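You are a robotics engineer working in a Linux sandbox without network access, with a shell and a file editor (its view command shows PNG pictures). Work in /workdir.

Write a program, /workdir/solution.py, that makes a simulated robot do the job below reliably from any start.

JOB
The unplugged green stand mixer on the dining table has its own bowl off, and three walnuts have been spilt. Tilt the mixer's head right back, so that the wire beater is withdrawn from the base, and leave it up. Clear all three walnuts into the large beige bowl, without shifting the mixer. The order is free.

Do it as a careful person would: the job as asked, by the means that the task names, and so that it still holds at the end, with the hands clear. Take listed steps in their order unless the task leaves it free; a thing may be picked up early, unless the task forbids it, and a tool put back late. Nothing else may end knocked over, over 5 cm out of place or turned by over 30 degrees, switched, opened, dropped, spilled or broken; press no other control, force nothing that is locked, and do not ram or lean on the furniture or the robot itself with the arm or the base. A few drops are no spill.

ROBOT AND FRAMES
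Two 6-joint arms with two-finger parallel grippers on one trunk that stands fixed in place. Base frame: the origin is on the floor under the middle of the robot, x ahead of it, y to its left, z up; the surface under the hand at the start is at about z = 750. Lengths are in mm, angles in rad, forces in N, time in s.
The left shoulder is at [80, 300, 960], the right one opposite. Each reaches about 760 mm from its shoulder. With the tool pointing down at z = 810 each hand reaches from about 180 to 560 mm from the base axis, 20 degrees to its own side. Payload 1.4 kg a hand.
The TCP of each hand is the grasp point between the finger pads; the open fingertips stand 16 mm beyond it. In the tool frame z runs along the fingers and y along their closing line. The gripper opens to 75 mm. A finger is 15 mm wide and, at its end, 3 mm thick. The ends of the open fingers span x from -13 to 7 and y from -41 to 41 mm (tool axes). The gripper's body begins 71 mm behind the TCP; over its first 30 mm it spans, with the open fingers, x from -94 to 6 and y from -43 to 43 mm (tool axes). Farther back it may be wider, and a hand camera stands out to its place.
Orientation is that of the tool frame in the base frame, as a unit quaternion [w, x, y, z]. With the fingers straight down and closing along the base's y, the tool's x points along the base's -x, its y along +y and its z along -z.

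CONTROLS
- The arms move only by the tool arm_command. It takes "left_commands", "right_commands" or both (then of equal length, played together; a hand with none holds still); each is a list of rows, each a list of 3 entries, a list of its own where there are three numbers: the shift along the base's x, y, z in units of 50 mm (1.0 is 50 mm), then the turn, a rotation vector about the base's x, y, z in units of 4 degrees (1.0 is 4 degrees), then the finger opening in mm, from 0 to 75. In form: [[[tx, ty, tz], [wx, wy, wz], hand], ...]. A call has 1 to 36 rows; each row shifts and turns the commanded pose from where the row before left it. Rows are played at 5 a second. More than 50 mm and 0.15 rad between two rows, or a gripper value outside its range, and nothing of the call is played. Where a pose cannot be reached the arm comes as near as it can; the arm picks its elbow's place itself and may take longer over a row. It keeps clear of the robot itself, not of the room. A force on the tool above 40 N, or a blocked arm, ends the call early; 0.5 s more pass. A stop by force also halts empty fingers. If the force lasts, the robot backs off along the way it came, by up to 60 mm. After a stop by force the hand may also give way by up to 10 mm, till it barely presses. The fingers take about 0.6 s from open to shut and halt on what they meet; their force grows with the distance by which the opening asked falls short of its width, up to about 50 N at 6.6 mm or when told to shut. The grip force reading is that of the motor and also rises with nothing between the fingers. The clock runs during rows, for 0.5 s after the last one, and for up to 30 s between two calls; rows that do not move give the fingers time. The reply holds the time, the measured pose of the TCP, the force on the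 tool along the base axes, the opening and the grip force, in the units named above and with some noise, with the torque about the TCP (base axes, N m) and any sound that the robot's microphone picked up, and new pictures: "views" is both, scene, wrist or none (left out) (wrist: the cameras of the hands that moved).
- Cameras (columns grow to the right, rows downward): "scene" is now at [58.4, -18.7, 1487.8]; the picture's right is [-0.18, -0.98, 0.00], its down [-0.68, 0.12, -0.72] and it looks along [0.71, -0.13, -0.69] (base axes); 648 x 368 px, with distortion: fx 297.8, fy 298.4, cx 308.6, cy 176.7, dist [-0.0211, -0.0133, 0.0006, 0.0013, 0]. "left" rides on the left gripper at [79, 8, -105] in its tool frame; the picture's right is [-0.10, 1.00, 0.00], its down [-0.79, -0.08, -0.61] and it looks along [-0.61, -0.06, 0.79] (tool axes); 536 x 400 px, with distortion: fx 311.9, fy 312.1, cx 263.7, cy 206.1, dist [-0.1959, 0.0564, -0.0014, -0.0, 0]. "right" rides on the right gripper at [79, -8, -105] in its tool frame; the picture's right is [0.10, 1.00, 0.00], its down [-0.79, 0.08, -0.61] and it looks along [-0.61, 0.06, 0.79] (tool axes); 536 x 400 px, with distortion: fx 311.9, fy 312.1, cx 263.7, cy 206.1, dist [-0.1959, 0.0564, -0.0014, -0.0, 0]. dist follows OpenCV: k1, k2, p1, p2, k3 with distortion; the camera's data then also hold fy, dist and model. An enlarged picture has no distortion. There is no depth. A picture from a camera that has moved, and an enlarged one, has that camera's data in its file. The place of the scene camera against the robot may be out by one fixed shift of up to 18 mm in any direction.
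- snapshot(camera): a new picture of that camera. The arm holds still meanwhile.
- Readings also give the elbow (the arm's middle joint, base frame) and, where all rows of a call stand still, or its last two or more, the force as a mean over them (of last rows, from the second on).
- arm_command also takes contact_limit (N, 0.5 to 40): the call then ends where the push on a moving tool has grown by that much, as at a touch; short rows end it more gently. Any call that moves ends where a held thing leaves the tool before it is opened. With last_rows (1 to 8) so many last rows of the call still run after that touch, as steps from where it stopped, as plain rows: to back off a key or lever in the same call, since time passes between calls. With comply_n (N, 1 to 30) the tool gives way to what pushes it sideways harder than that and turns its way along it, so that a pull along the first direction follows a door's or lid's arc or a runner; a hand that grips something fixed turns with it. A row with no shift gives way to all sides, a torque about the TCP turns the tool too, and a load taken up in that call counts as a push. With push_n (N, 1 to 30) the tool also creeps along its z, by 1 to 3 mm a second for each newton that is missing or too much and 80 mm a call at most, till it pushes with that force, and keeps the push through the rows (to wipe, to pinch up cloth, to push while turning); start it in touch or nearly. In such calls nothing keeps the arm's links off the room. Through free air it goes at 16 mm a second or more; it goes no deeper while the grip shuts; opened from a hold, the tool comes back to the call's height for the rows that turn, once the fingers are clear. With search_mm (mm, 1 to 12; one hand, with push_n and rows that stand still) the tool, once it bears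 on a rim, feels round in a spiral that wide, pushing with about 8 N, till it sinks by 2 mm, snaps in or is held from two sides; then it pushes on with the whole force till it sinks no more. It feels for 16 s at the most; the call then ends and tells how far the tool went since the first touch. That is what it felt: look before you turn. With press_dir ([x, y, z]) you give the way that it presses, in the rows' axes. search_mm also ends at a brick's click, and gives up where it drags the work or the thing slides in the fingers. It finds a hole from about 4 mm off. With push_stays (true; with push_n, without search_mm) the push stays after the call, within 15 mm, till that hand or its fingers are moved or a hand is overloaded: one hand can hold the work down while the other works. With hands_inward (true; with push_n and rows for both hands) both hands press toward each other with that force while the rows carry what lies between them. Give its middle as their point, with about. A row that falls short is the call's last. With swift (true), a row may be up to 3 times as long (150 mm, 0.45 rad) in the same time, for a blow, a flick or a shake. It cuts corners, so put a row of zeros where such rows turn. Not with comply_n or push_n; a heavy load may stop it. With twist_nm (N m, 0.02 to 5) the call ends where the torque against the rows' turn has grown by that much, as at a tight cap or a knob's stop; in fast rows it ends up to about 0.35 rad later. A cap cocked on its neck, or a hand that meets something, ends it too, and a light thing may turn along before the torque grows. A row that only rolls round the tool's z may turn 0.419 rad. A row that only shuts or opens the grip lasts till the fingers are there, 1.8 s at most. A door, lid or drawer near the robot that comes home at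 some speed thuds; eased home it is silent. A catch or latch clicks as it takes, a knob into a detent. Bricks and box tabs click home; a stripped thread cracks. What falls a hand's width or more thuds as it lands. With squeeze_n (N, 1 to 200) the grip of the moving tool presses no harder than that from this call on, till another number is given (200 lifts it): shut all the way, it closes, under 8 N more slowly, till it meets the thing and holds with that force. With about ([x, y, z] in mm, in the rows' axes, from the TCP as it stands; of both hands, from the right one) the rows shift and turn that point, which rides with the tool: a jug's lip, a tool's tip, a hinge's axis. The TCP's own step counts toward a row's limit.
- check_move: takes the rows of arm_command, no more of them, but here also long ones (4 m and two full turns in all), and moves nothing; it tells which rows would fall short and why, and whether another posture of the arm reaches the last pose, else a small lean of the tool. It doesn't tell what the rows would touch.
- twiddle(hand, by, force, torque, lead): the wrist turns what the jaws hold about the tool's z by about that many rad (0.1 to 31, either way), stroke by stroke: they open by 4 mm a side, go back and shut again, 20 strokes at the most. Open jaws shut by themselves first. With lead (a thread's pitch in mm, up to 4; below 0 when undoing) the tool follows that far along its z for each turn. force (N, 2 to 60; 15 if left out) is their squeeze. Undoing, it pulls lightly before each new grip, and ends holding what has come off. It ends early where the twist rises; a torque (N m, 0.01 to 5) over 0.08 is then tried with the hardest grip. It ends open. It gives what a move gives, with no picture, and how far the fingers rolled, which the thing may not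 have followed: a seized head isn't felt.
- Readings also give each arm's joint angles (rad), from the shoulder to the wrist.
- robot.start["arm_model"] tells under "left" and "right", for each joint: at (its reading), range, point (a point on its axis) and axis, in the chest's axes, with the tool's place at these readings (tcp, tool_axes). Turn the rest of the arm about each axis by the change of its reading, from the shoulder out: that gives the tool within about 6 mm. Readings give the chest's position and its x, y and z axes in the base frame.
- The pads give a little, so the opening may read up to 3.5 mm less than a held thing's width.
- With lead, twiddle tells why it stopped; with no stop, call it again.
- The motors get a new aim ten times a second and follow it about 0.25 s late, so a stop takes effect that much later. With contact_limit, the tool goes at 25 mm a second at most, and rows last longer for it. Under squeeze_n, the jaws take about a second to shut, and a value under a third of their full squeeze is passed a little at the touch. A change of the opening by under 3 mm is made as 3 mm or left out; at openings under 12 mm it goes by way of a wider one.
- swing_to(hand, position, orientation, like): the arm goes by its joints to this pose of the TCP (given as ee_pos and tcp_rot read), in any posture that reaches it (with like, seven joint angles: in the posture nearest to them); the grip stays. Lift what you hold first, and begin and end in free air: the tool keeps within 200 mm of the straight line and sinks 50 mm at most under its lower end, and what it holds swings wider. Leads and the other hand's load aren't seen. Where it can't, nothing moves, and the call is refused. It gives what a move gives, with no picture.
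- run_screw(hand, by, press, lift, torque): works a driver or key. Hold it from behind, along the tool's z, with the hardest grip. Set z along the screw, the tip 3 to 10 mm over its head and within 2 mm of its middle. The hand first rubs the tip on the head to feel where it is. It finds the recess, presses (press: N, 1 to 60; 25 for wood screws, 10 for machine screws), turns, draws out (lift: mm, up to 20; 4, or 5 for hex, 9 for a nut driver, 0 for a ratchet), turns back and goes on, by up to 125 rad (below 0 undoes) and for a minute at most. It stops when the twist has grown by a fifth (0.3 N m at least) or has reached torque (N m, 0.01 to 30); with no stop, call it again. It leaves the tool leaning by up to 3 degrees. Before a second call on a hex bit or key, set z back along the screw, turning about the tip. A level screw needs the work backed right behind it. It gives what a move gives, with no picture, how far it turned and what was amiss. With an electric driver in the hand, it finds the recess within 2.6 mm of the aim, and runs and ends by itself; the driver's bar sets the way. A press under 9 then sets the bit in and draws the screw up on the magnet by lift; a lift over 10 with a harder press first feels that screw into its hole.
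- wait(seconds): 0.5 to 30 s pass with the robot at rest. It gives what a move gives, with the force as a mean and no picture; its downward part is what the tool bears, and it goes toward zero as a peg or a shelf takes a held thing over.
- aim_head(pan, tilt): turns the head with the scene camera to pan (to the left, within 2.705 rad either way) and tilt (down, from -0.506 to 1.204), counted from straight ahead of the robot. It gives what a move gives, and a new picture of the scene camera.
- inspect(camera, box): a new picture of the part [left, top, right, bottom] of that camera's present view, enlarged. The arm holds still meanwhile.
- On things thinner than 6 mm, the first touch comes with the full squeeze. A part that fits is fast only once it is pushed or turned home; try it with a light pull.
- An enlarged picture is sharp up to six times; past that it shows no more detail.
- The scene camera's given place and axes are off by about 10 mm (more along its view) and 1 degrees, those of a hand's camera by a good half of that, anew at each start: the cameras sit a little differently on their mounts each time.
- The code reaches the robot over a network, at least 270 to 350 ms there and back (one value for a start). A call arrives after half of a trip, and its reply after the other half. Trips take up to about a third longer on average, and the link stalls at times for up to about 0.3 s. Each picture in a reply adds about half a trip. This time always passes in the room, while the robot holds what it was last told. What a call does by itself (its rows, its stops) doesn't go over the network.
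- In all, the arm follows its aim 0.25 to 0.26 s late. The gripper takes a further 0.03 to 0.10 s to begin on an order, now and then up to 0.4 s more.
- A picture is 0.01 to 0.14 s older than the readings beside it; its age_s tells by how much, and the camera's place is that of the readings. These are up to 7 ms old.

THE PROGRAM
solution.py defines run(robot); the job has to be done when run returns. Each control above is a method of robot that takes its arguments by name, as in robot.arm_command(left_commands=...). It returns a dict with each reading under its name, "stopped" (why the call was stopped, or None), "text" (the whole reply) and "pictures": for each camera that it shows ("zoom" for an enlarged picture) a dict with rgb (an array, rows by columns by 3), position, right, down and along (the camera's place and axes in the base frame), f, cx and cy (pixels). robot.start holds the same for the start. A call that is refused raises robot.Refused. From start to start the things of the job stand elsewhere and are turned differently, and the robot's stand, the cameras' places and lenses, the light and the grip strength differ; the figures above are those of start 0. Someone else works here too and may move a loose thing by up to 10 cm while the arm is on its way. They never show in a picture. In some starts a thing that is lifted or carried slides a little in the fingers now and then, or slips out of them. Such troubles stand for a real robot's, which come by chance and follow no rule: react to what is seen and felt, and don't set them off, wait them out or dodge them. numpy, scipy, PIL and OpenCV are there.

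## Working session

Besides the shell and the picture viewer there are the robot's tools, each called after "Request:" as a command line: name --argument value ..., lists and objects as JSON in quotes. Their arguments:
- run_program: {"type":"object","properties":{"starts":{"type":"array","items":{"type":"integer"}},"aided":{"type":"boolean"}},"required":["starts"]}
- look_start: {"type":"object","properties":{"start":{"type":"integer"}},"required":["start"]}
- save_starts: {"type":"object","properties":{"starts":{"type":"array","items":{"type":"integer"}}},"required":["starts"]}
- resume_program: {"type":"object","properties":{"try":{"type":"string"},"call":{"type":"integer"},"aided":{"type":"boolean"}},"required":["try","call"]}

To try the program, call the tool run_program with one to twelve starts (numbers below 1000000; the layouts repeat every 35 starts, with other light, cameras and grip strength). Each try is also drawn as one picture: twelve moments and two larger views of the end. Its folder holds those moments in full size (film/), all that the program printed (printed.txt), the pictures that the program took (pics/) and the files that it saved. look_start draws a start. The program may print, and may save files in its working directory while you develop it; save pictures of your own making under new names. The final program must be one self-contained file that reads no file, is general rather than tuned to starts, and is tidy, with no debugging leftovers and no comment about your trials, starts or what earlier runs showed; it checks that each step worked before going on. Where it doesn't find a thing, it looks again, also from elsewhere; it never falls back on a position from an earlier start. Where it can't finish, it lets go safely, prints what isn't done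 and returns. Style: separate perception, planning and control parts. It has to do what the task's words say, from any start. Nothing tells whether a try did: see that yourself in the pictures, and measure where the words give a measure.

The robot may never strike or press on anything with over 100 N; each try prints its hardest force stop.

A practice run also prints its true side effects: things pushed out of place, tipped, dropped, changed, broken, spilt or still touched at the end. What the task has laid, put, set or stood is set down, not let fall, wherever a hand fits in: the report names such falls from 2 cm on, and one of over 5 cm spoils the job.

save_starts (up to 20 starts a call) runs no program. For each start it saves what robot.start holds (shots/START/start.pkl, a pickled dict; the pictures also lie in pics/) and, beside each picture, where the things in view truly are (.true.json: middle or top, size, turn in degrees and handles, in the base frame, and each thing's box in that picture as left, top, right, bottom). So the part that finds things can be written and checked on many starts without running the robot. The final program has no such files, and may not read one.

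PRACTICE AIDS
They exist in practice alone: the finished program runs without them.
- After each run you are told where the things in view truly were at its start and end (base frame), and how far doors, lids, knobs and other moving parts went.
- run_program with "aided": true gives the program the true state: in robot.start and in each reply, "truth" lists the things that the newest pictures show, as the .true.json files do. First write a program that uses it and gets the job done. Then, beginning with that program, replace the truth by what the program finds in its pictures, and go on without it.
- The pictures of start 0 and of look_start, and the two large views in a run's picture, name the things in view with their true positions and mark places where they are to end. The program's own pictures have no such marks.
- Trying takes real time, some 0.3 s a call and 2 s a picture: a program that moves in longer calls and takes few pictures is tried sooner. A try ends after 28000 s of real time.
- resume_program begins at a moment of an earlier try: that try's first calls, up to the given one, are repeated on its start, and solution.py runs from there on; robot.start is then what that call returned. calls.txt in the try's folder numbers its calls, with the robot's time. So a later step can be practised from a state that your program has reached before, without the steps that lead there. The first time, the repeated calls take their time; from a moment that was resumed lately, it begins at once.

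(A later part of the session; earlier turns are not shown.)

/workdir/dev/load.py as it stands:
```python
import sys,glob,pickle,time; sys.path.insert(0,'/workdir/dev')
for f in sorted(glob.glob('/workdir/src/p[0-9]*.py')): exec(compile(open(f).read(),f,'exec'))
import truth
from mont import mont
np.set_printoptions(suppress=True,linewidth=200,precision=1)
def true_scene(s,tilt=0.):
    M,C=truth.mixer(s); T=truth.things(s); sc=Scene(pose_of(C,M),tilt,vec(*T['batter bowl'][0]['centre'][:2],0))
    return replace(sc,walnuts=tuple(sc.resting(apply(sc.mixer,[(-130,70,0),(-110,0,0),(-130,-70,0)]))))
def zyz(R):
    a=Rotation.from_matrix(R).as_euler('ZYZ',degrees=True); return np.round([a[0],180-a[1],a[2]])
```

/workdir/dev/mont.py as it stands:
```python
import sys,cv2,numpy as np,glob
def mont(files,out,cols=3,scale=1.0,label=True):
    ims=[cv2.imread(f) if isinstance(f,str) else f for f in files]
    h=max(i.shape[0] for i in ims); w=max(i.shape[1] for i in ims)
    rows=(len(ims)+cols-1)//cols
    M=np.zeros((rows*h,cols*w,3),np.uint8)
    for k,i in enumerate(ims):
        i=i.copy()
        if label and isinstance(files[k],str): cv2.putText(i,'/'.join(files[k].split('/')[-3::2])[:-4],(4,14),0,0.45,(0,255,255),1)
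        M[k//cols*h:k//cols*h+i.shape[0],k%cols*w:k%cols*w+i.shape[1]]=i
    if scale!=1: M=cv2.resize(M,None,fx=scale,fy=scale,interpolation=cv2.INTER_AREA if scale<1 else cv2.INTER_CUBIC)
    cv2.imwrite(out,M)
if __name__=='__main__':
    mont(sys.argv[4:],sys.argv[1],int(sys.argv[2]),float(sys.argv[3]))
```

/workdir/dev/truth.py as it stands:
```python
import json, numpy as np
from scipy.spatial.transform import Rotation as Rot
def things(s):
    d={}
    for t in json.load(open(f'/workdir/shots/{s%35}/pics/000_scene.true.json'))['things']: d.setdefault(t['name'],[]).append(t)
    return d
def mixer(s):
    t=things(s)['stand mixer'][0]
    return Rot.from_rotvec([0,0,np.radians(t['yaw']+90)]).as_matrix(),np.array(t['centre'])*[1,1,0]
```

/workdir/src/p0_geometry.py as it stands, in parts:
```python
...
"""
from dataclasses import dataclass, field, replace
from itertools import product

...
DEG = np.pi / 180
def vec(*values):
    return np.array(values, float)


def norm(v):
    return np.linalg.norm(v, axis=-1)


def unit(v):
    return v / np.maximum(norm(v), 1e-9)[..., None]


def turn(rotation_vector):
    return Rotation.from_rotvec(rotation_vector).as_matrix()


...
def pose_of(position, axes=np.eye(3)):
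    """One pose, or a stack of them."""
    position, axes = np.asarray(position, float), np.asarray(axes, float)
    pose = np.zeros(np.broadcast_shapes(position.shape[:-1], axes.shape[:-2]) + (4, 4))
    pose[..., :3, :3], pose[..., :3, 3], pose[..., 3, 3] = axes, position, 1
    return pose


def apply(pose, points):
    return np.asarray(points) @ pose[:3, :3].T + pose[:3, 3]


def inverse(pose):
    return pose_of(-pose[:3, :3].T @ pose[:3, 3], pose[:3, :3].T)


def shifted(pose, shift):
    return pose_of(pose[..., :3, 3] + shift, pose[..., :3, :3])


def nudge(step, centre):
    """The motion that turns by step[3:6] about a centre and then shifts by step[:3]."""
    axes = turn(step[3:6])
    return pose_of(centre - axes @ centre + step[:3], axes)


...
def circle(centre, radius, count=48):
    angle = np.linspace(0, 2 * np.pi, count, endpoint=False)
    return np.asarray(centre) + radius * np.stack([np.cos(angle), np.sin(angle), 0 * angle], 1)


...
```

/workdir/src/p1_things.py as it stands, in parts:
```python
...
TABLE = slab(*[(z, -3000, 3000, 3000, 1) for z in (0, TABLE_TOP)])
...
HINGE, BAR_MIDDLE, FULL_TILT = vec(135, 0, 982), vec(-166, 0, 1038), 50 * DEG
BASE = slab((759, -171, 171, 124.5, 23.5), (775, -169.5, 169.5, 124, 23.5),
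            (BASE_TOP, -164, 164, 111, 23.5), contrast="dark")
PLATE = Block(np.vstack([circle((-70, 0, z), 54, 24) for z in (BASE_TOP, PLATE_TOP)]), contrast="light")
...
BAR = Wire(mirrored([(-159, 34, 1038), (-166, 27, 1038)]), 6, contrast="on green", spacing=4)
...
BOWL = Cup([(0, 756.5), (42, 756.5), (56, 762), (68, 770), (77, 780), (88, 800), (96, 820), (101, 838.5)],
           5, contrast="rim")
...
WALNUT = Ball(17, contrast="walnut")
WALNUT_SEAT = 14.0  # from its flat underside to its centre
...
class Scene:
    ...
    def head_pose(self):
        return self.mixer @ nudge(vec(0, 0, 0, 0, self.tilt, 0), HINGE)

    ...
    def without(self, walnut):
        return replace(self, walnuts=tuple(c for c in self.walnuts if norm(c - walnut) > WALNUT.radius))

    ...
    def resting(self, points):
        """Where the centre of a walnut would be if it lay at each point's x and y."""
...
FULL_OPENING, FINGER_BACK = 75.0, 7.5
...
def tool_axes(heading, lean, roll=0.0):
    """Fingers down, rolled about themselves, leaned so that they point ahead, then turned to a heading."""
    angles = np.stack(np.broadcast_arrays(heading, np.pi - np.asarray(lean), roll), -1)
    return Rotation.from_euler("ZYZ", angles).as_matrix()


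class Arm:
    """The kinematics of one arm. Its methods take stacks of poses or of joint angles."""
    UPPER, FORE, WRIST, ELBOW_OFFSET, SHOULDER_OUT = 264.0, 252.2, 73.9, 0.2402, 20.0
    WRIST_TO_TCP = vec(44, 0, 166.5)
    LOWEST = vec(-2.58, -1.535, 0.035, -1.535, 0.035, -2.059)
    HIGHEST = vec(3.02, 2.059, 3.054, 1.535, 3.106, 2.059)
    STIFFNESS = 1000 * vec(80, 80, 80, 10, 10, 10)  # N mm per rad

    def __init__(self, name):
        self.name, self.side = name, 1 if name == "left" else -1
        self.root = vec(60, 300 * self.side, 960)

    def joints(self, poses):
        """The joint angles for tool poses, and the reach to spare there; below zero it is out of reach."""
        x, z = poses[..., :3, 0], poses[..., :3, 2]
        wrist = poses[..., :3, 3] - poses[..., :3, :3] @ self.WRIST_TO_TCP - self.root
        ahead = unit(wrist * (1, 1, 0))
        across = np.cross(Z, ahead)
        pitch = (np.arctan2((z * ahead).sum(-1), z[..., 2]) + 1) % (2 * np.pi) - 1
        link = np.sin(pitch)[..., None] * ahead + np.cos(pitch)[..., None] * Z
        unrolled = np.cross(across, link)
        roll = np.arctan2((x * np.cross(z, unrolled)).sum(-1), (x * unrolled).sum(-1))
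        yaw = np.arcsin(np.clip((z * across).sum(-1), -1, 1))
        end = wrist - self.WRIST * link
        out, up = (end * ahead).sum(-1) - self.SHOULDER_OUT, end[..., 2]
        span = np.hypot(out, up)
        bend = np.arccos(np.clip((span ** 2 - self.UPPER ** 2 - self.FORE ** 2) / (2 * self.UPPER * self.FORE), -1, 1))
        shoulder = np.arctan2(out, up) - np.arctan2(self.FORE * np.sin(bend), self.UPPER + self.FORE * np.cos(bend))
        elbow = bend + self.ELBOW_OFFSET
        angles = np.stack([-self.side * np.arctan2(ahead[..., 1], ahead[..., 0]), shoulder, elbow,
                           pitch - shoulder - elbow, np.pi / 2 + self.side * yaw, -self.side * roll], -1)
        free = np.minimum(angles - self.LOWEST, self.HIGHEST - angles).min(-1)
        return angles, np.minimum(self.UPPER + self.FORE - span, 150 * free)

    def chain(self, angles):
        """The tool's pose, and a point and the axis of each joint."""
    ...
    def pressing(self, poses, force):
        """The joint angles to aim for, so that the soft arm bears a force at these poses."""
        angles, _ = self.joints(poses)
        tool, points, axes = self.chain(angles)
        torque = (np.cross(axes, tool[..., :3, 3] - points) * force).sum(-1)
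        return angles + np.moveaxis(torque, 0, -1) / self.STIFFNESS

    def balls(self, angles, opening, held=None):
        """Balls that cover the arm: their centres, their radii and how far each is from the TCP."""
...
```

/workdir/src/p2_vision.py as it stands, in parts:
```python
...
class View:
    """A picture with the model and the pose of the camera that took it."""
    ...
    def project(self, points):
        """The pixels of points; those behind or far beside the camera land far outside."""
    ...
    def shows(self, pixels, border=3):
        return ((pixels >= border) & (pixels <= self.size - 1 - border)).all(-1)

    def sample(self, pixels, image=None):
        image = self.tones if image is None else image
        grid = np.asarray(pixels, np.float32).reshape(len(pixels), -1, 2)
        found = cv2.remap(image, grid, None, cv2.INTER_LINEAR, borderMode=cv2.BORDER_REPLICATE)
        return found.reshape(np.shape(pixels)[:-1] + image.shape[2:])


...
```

```bash
cd /workdir && python3 - <<'E'
s=open('src/p1_things.py').read()
s=s.replace('''        free = np.minimum(angles - self.LOWEST, self.HIGHEST - angles).min(-1)
        return angles, np.minimum(self.UPPER + self.FORE - span, 150 * free)
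''','''        return angles, np.minimum(self.UPPER + self.FORE - span, self.travel_left(angles))

    def travel_left(self, angles):
        """How far the joints are from their ends, as a length at the hand."""
        return 200 * np.minimum(angles - self.LOWEST, self.HIGHEST - angles).min(-1)
''').replace("LOWEST = vec(-2.58, -1.535, 0.035,","LOWEST = vec(-2.58, -1.535, 0.2,")
open('src/p1_things.py','w').write(s)
E
cat > src/p3_planning.py <<'E'


# ======================================================================================
# Planning
# ======================================================================================

PICK_OPENING, RELEASE_OPENING, BAR_OPENING, BAR_RELEASE = 62.0, 46.0, 50.0, 26.0
AMPLE_ROOM, LEAST_ROOM = 10.0, 1.5
AMPLE_SPARE, LEAST_SPARE = 50.0, 2.0


def room_at(arm, parts, angles, opening, held=None, grazing=False):
    """The gap between the arm and the things. It counts for less far from the TCP, where it is less sure.

    With `grazing`, the fingertips may come down to the level surfaces that a walnut can lie on.
    """
    centres, radii, distances = arm.balls(angles, opening, held)
    gap = np.full(centres.shape[:-1], np.inf)
    for shape, pose in parts:
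        credit = 14 * (distances < 55) if grazing and shape in (TABLE, BASE, PLATE) else 0
        gap = np.minimum(gap, shape.distance(apply(inverse(pose), centres)) + credit)
    return ((gap - radii) / (1 + np.minimum(distances, 180) / 80)).min(-1)


class Rating:
    """Weighs candidate moves by their cost and by the room and the reach that they have to spare."""

    def __init__(self, arm, cost):
        self.arm, self.cost = arm, cost
        self.room, self.spare = np.full(len(cost), AMPLE_ROOM), np.full(len(cost), AMPLE_SPARE)

    def must_reach(self, poses):
        self.spare = np.minimum(self.spare, self.arm.joints(poses)[1])

    def must_bear(self, poses, force):
        self.spare = np.minimum(self.spare, self.arm.travel_left(self.arm.pressing(poses, force)))

    def must_clear(self, poses, parts, opening, **options):
        self.must_reach(poses)
        worth = np.flatnonzero((self.spare > 0) & (self.room > -5))
        for some in np.array_split(worth, 1 + len(worth) // 200):
            room = room_at(self.arm, parts, self.arm.joints(poses[some])[0], opening, **options)
            self.room[some] = np.minimum(self.room[some], room)

    @property
    def feasible(self):
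        return (self.room > LEAST_ROOM) & (self.spare > LEAST_SPARE)

    @property
    def merit(self):
        def worth(amount, ample):
            return np.log(np.maximum(amount, 1) / ample) + np.minimum(amount - 1, 0) / 4
        room = np.where(self.spare > 0, self.room, -5)
        return 6 * worth(room, AMPLE_ROOM) + 3 * worth(self.spare, AMPLE_SPARE) - self.cost


def search(make, rate, *ranges):
    """The best plan that make(...) gives for values within the ranges, or None if none is feasible."""
    low, high = np.array(ranges, float).T
    random = np.random.default_rng(0)
    values = random.uniform(low, high, (300 * len(ranges), len(ranges)))
    for width in (0.15, 0.1, 0.06, 0.03, 0.015):
        best = values[np.argsort(-rate(make(*values.T)).merit)[:10]]
        scatter = width * (high - low) * random.normal(size=(160, len(ranges)))
        values = np.clip(np.vstack([best, np.repeat(best, 16, 0) + scatter]), low, high)
    rating = rate(make(*values.T))
    index = np.where(rating.feasible, rating.merit, -np.inf).argmax()
    return replace(make(*values[index]), merit=rating.merit[index]) if rating.feasible[index] else None


def best_of(plans):
    return max((plan for plan in plans if plan is not None), key=lambda plan: plan.merit, default=None)


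def stacked(*columns):
    return np.stack(np.broadcast_arrays(*columns), -1).astype(float)


def backed(poses, distance):
    """Tool poses drawn back along the fingers."""
    return shifted(poses, -distance * poses[..., :3, 2])


@dataclass(frozen=True)
class Lift:
    """A way to hold the head's handle through its arc, with one finger above the bar and one below."""
    arm: Arm
    roll: float
    slant: float
    first_pitch: float
    last_pitch: float
    sideways: float
    depth: float
    merit: float = 0.0

    def pose(self, scene):
        pitch = self.first_pitch + (self.last_pitch - self.first_pitch) * scene.tilt / FULL_TILT
        axes = scene.mixer[:3, :3] @ turn(stacked(0, pitch, 0)) @ tool_axes(self.slant, np.pi / 2, self.roll)
        grip = apply(scene.head_pose(), BAR_MIDDLE + stacked(0, self.sideways, 0))
        return pose_of(grip, axes) @ pose_of(stacked(2, 0, -self.depth))


def bar_heading(scene):
    """The way that the handle goes as the head rises."""
    return unit(scene.head_pose()[:3, :3] @ np.cross(Y, BAR_MIDDLE - HINGE))


def bar_opening(scene):
    return np.interp(scene.tilt, (0, 20 * DEG), (BAR_OPENING, BAR_RELEASE))


def plan_lift(arms, scene):
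    stages = [replace(scene, tilt=tilt) for tilt in np.linspace(scene.tilt, FULL_TILT, 3)]
    checks = [*[(stage, 2 * BAR.radius, 0) for stage in stages], *[(scene, bar_opening(scene), d) for d in (0, 110)],
              *[(stages[-1], BAR_RELEASE, d) for d in (0, 25, 70)]]

    def rate(lifts):
        rating = Rating(lifts.arm, 4 * abs(lifts.slant) + 2 * abs(lifts.first_pitch) + 2 * abs(lifts.last_pitch + 0.2)
                        + abs(lifts.sideways) / 16 + lifts.depth / 1.5)
        for stage in stages:
            rating.must_reach(lifts.pose(stage))
            rating.must_bear(lifts.pose(stage), 15 * bar_heading(stage))
        for stage, opening, distance in checks:
            parts = [part for part in stage.parts() if part[0] is not BAR]
            rating.must_clear(backed(lifts.pose(stage), distance), parts, opening)
        return rating

    return best_of(search(partial(Lift, arm, roll), rate, (-0.9, 0.9), (-0.35, 0.25), (-0.55, 0.3), (-15, 15), (1, 6))
                   for arm in arms for roll in (-np.pi / 2, np.pi / 2))


@dataclass(frozen=True)
class Reach:
    """A straight move that brings the point `hold` of the tool to a walnut's place; `way_out` leads back."""
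    arm: Arm
    place: np.ndarray
    axes: np.ndarray
    hold: np.ndarray
    way_out: np.ndarray
    merit: float = 0.0

    @property
    def lean(self):
        return np.arccos(np.clip(-self.axes[..., 2, 2], -1, 1))

    def pose(self, share_out=0.0):
        return pose_of(self.place + share_out * self.way_out, self.axes) @ pose_of(-self.hold)


def plan_pick(arm, scene, place, leans=(0, 55 * DEG)):
    """How to take a walnut from a place on a level surface, or to set one down there."""
    parts = scene.without(place).parts()

    def make(heading, lean):
        axes = tool_axes(heading, lean)
        tips = np.maximum(16 * np.cos(lean), 15 * np.cos(lean) + FINGER_BACK * np.sin(lean))
        hold = stacked(-2, 0, (tips + 1.5 - WALNUT_SEAT + 2 * np.sin(lean)) / np.cos(lean))
        return Reach(arm, place, axes, hold, 70 * unit(0.4 * Z - axes[..., 2]))

    def rate(reaches):
        wrist = arm.joints(reaches.pose())[0][:, 4:] - (np.pi / 2, 0)
        rating = Rating(arm, 5 * abs(reaches.lean - 25 * DEG) + abs(wrist).sum(1))
        rating.must_reach(reaches.pose(1.0))
        for share in (0.0, 0.4, 1.0):
            rating.must_clear(reaches.pose(share), parts, PICK_OPENING + 6, grazing=True)
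        return rating

    return search(make, rate, (-np.pi, np.pi), leans)


def plan_relay(pick, scene, other_arm):
    """Where to set a picked walnut down on the mixer's base, so that the other hand can take it on."""
    options = []
    for local in product((-132, -20), (-75, 0, 75)):
        place = scene.resting(apply(scene.mixer, vec(*local, 0)))
        level = np.ptp(scene.resting(circle(place, 12, 8))[:, 2]) < 1
        if level and all(norm(place - centre) > 55 for centre in scene.walnuts):
            onward = plan_pick(other_arm, scene, place)
            put = onward and plan_pick(pick.arm, scene, place, (pick.lean - 8 * DEG, pick.lean + 8 * DEG))
            options.append(put and replace(put, merit=put.merit + onward.merit))
    return best_of(options)


def plan_drop_off(arm, scene, hold, like=None):
    """How to set a held walnut down in the bowl; with `like`, in the attitude of that plan."""
    parts, floor = scene.parts(), scene.resting(scene.bowl)[2]

    def make(x, y, gap, retreat, *attitude):
        axes = like.axes if like else tool_axes(*attitude)
        place = scene.resting(scene.bowl + stacked(x, y, 0))
        for centre in scene.walnuts:
            rise = np.sqrt(np.maximum((2 * WALNUT.radius + 4) ** 2 - norm((place - centre)[..., :2]) ** 2, 0))
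            place[..., 2] = np.maximum(place[..., 2], (centre[2] + rise) * (rise > 0))
        place[..., 2] += gap
        slope = Z + axes[..., 2] / axes[..., 2:, 2] * (1, 1, 0) * np.asarray(retreat)[..., None]
        return Reach(arm, place, axes, hold, (BOWL.rim_height + 45 - place[..., 2:]) * slope)

    def rate(reaches):
        wrist = arm.joints(reaches.pose())[0][:, 4:] - (np.pi / 2, 0)
        off_centre = norm((reaches.place - scene.bowl)[:, :2])
        rating = Rating(arm, 0.35 * (reaches.place[:, 2] - floor) + (off_centre / 35) ** 2 + 0.5 * abs(wrist).sum(1))
        rating.must_reach(reaches.pose(1.0))
        for share in (0.0, 0.25, 0.6, 1.0):
            rating.must_clear(reaches.pose(share), parts, RELEASE_OPENING, held=hold if share > 0.5 else None)
        return rating

    attitudes = () if like else ((-np.pi, np.pi), (0, 45 * DEG), (-1.5, 1.5))
    return search(make, rate, (-46, 46), (-46, 46), (3, 12), (0, 1), *attitudes)


def between(angles, spacing=0.04):
    """Closely spaced joint angles along straight joint moves through the given ones."""
    steps = [np.linspace(a, b, 2 + int(abs(b - a).max() / spacing))[1:] for a, b in zip(angles, angles[1:])]
    return np.vstack([angles[:1], *steps])


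def plan_route(arm, scene, start, goal, opening, held=None):
    """Joint angles that lead the tool from one pose to another, round the things; None if there are none."""
    ends, parts = arm.joints(np.array([start, goal]))[0], scene.parts()
    needed = min(AMPLE_ROOM + 4, room_at(arm, parts, ends, opening, held).min() - 1)
    routes = [ends]
    for poses in [np.array([start, goal]), *arm.chain(np.linspace(*ends, 5)[1:-1])[0][:, None]]:
        for shift in product((0, -50, -110, -190), (-90, 0, 90), (-70, 0, 25, 55, 100, 160)):
            angles, spare = arm.joints(shifted(poses, shift))
            if spare.min() > LEAST_SPARE:
                routes.append(np.vstack([ends[:1], angles, ends[1:]]))
    paths = sorted(map(between, routes),
                   key=lambda path: norm(np.diff(arm.chain(path)[0][:, :3, 3], axis=0)).sum() + len(path))
    for wanted in (needed, min(needed, AMPLE_ROOM / 2)):
        for path in paths:
            if all(room_at(arm, parts, part, opening, held).min() >= wanted for part in (path[::6], path)):
                return path
    return None


def rest_pose(arm):
    """Where a hand waits: out to its side, clear of the things and of the scene camera's view of them."""
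    return pose_of(vec(320, 430 * arm.side, 930), tool_axes(25 * DEG * arm.side, 0.0))
E
sed -i 's/^from itertools import product/from functools import partial\nfrom itertools import product/; s/from dataclasses import dataclass, field, replace/from dataclasses import dataclass, replace/' src/p0_geometry.py
cat > dev/plantest.py <<'E'
exec(open('/workdir/dev/load.py').read())
import warnings; warnings.simplefilter('ignore')
arms=[Arm('left'),Arm('right')]
def info(p,sc,o,**k):
    q,sp=p.arm.joints(p.pose()); return 'spare %.0f room %.1f merit %.1f'%(sp,room_at(p.arm,sc.parts(),q,o,**k),p.merit)
for s in map(int,sys.argv[1:]):
    sc=true_scene(s); t=time.time(); print('start',s,sc.mixer[:2,3],sc.bowl)
    l=plan_lift(arms,sc); a=l.arm; print('  lift',a.name,np.degrees([l.roll,l.slant,l.first_pitch,l.last_pitch]),round(l.sideways),round(l.depth),round(l.merit,1),[round(float(a.joints(l.pose(replace(sc,tilt=x)))[1])) for x in(0,FULL_TILT)],round(time.time()-t,1))
    sc=replace(sc,tilt=FULL_TILT)
    for a in arms:
        t=time.time()
        print('  pick',a.name,[p and (zyz(p.axes)[:2].tolist(),round(float(p.merit),1)) for p in [plan_pick(a,sc,w) for w in sc.walnuts]],round(time.time()-t,1))
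        t=time.time(); d=plan_drop_off(a,sc,vec(-2,0,7))
        if d: print('  drop',a.name,d.place-sc.bowl,zyz(d.axes),d.way_out,info(d,sc,46),round(time.time()-t,1))
E
python3 dev/plantest.py 0 1 2 6 9 18 28 29
```

```text
start 0 [ 720. -150.] [575. 162.   0.]
  lift right [ 90.    0.5   2.9 -24.5] 1 1 -6.8 [94, 59] 7.0
  pick left [([-36.0, 51.0], -2.3), ([-41.0, 55.0], -11.7), None] 1.1
  drop left [-20.9   7.8 784.5] [-19.  18.  -2.] [-20.7   7.3 101.5] spare 57 room 10.3 merit -4.1 1.8
  pick right [([23.0, 32.0], -0.6), ([21.0, 36.0], -1.1), ([9.0, 25.0], -0.0)] 2.8
start 1 [ 670. -100.] [552. 191.   0.]
  lift right [ 90.    0.5   3.  -24.8] 0 1 -6.7 [92, 90] 11.7
  pick left [([-35.0, 34.0], -0.8), ([-39.0, 48.0], -2.0), ([-25.0, 55.0], -4.5)] 2.4
  drop left [-14.6   9.9 782.1] [-19.  13.  -0.] [-16.6   5.6 103.9] spare 58 room 9.2 merit -3.9 2.1
  pick right [([24.0, 28.0], -0.4), ([22.0, 36.0], -0.9), ([15.0, 25.0], -0.0)] 3.1
start 2 [670.   0.] [473. 280.   0.]
  lift right [ 90.   -0.    0.6 -24.8] 0 1 -6.7 [96, 51] 13.2
  pick left [([-25.0, 25.0], -0.0), ([-31.0, 36.0], -0.9), ([-25.0, 40.0], -1.7)] 3.0
  drop left [ -1.9  -1.2 781.9] [-6.  8.  1.] [-10.9   1.1 104.1] spare 111 room 9.5 merit -3.1 2.8
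  pick right [([24.0, 40.0], -1.7), ([31.0, 35.0], -0.9), ([26.0, 25.0], -0.0)] 2.9
start 6 [721.  14.] [399. 123.   0.]
  lift right [-90.   -1.8  -1.  -24.8] 6 3 -12.1 [99, 12] 7.8
  pick left [([-0.0, 48.0], -3.0), ([-19.0, 53.0], -7.5), None] 1.5
  drop left [ -9.3   5.2 781.4] [-26.   6.   1.] [ -8.7   4.3 104.6] spare 143 room 9.3 merit -3.1 3.0
  pick right [([28.0, 34.0], -0.8), ([10.0, 46.0], -2.2), ([20.0, 49.0], -2.2)] 2.6
  drop right [-10.2 -14.5 781.9] [52. 21.  0.] [-24.  -31.  104.1] spare 55 room 8.4 merit -4.1 1.9
start 9 [686. -21.] [354.  60.   0.]
  lift right [-90.   -0.8   4.1 -25.2] 2 1 -6.9 [88, 51] 10.1
  pick left [([-75.0, 48.0], -3.2), ([-51.0, 51.0], -6.8), None] 1.4
  drop left [  2.2   0.6 782.2] [-40.   8.   2.] [ -5.7   4.8 103.8] spare 141 room 9.6 merit -3.1 2.8
  pick right [([26.0, 25.0], -0.0), ([20.0, 36.0], -0.9), ([21.0, 38.0], -1.3)] 2.8
  drop right [ -4.4 -10.2 783. ] [53.  9. -0.] [ -4.1  -5.4 103. ] spare 74 room 10.1 merit -3.3 2.4
start 18 [721.  85.] [491. 218.   0.]
  lift left [-90.  -19.8   0.7 -20.8] 1 6 -13.8 [63, 14] 5.2
  pick left [([-15.0, 30.0], -1.8), ([-21.0, 50.0], -2.8), None] 1.9
  drop left [-10.5   5.7 782.1] [-11.   7.  -1.] [-10.2   1.9 103.9] spare 91 room 9.7 merit -3.1 2.8
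  pick right [([33.0, 43.0], -1.6), ([45.0, 55.0], -4.2), ([22.0, 55.0], -2.6)] 2.5
  drop right [ -3.7 -10.3 781.3] [50. 43. -7.] [-52.5 -62.5 104.7] spare 10 room 2.6 merit -15.4 0.9
start 28 [720. -50.] [513. 271.   0.]
  lift right [ 90.   -0.1  -0.1 -25.4] -3 1 -8.1 [98, 32] 9.4
  pick left [([-28.0, 38.0], -1.1), ([-42.0, 52.0], -2.6), ([-24.0, 55.0], -4.3)] 2.5
  drop left [-11.1  -6.3 782.3] [-8.  8. -0.] [-12.2   1.6 103.7] spare 78 room 9.8 merit -3.2 2.6
  pick right [([24.0, 43.0], -1.8), ([26.0, 39.0], -1.3), ([19.0, 28.0], -0.3)] 2.8
start 29 [ 615. -120.] [697. 178.   0.]
  lift left [ 90.    0.2   1.6 -24.9] 2 1 -7.4 [97, 40] 12.5
  pick left [([-28.0, 34.0], -0.8), ([-41.0, 36.0], -1.1), ([-42.0, 28.0], -0.3)] 2.7
  drop left [-12.2  -3.2 785.3] [-11.  42.  -6.] [-86.1  16.7 100.7] spare 31 room 4.7 merit -10.1 1.0
  pick right [([25.0, 43.0], -3.6), ([28.0, 40.0], -1.3), ([29.0, 25.0], -0.0)] 2.9
```

```bash
cd /workdir && cat > dev/colors.py <<'E'
exec(open('/workdir/dev/load.py').read())
np.set_printoptions(precision=2)
cc=pickle.load(open('dev/camcorr.pkl','rb'))
def f(v,P):
    px=v.project(P); t=v.sample(px[v.shows(px)]); 
    a=np.c_[t.mean(1),t[:,0]-t[:,1],t[:,1]-t[:,2]]
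    return np.median(a,0)
for s in [0,1,2,6,9,18,28,29,64,47,45,49]:
    log=pickle.load(open(f'runs/007_start{s}/log.pkl','rb')); sc=true_scene(s); T=sc.mixer
    pics={tag:p['zoom'] for tag,_,r,p in log if 'zoom' in p}
    v0=View(pics['all'],inverse(T)); C=T@inverse(nudge(cc[s],v0.eye))@inverse(T); V={k:View(p,C) for k,p in pics.items()}
    print(s,'nuts',*[f(V['base'],circle(w,8)) for w in sc.walnuts],'bowl',f(V['bowl'],circle(sc.bowl+841*Z,70)),'table',f(V['bowl'],circle(sc.bowl+841*Z,150)),'base',f(V['base'],apply(T,circle((-70,0,785),85))),'head',f(V['all'],apply(T,[(-141,v,z) for v in(-30,0,30) for z in(995,1010,1055)])))
E
python3 dev/colors.py
```

```text
0 nuts [4.54 0.2  0.27] [4.57 0.18 0.22] [4.64 0.19 0.25] bowl [5.13 0.08 0.19] table [5.2  0.02 0.08] base [ 4.54 -0.11 -0.11] head [ 4.36 -0.12  0.1 ]
1 nuts [4.66 0.16 0.23] [4.68 0.15 0.2 ] [4.75 0.14 0.23] bowl [5.22 0.04 0.15] table [ 5.27 -0.01  0.05] base [ 4.62 -0.15 -0.15] head [ 4.44 -0.21  0.06]
2 nuts [4.78 0.22 0.31] [4.84 0.22 0.29] [4.91 0.2  0.29] bowl [5.03 0.07 0.21] table [5.15 0.07 0.12] base [ 4.75 -0.09 -0.09] head [ 4.44 -0.15  0.21]
6 nuts [4.43 0.11 0.2 ] [4.55 0.04 0.03] [4.5  0.09 0.15] bowl [5.03 0.04 0.19] table [ 5.1  -0.05 -0.  ] base [ 4.6  -0.18 -0.18] head [ 4.49 -0.16  0.04]
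9 nuts [4.55 0.2  0.25] [4.59 0.11 0.1 ] [4.65 0.17 0.23] bowl [5.08 0.11 0.25] table [5.34 0.   0.03] base [ 4.66 -0.14 -0.14] head [ 4.28 -0.12  0.08]
18 nuts [4.34 0.21 0.25] [4.48 0.13 0.09] [4.46 0.19 0.22] bowl [4.99 0.13 0.25] table [4.89 0.03 0.05] base [ 4.53 -0.1  -0.12] head [ 4.41 -0.09  0.13]
28 nuts [4.66 0.2  0.26] [4.66 0.2  0.24] [4.72 0.19 0.25] bowl [5.15 0.06 0.18] table [5.24 0.04 0.07] base [ 4.62 -0.1  -0.12] head [ 4.4  -0.18  0.15]
29 nuts [4.77 0.14 0.21] [4.87 0.14 0.22] [4.96 0.14 0.21] bowl [5.28 0.05 0.15] table [5.2  0.02 0.07] base [ 4.54 -0.11 -0.12] head [ 4.44 -0.17  0.13]
64 nuts [4.86 0.2  0.24] [4.93 0.19 0.24] [5.05 0.18 0.24] bowl [5.34 0.09 0.18] table [5.28 0.07 0.09] base [ 4.64 -0.07 -0.1 ] head [ 4.51 -0.13  0.17]
47 nuts [4.46 0.18 0.26] [4.54 0.07 0.1 ] [4.57 0.15 0.23] bowl [5.07 0.09 0.25] table [ 5.14 -0.    0.06] base [ 4.63 -0.14 -0.11] head [ 4.41 -0.13  0.09]
45 nuts [4.52 0.14 0.23] [4.56 0.12 0.2 ] [4.65 0.12 0.21] bowl [4.97 0.01 0.14] table [ 5.05 -0.02  0.05] base [ 4.52 -0.15 -0.13] head [ 4.2  -0.22  0.12]
49 nuts [4.47 0.18 0.26] [4.51 0.17 0.21] [4.59 0.17 0.25] bowl [5.   0.07 0.19] table [5.11 0.01 0.07] base [ 4.52 -0.12 -0.12] head [ 4.27 -0.13  0.13]
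```

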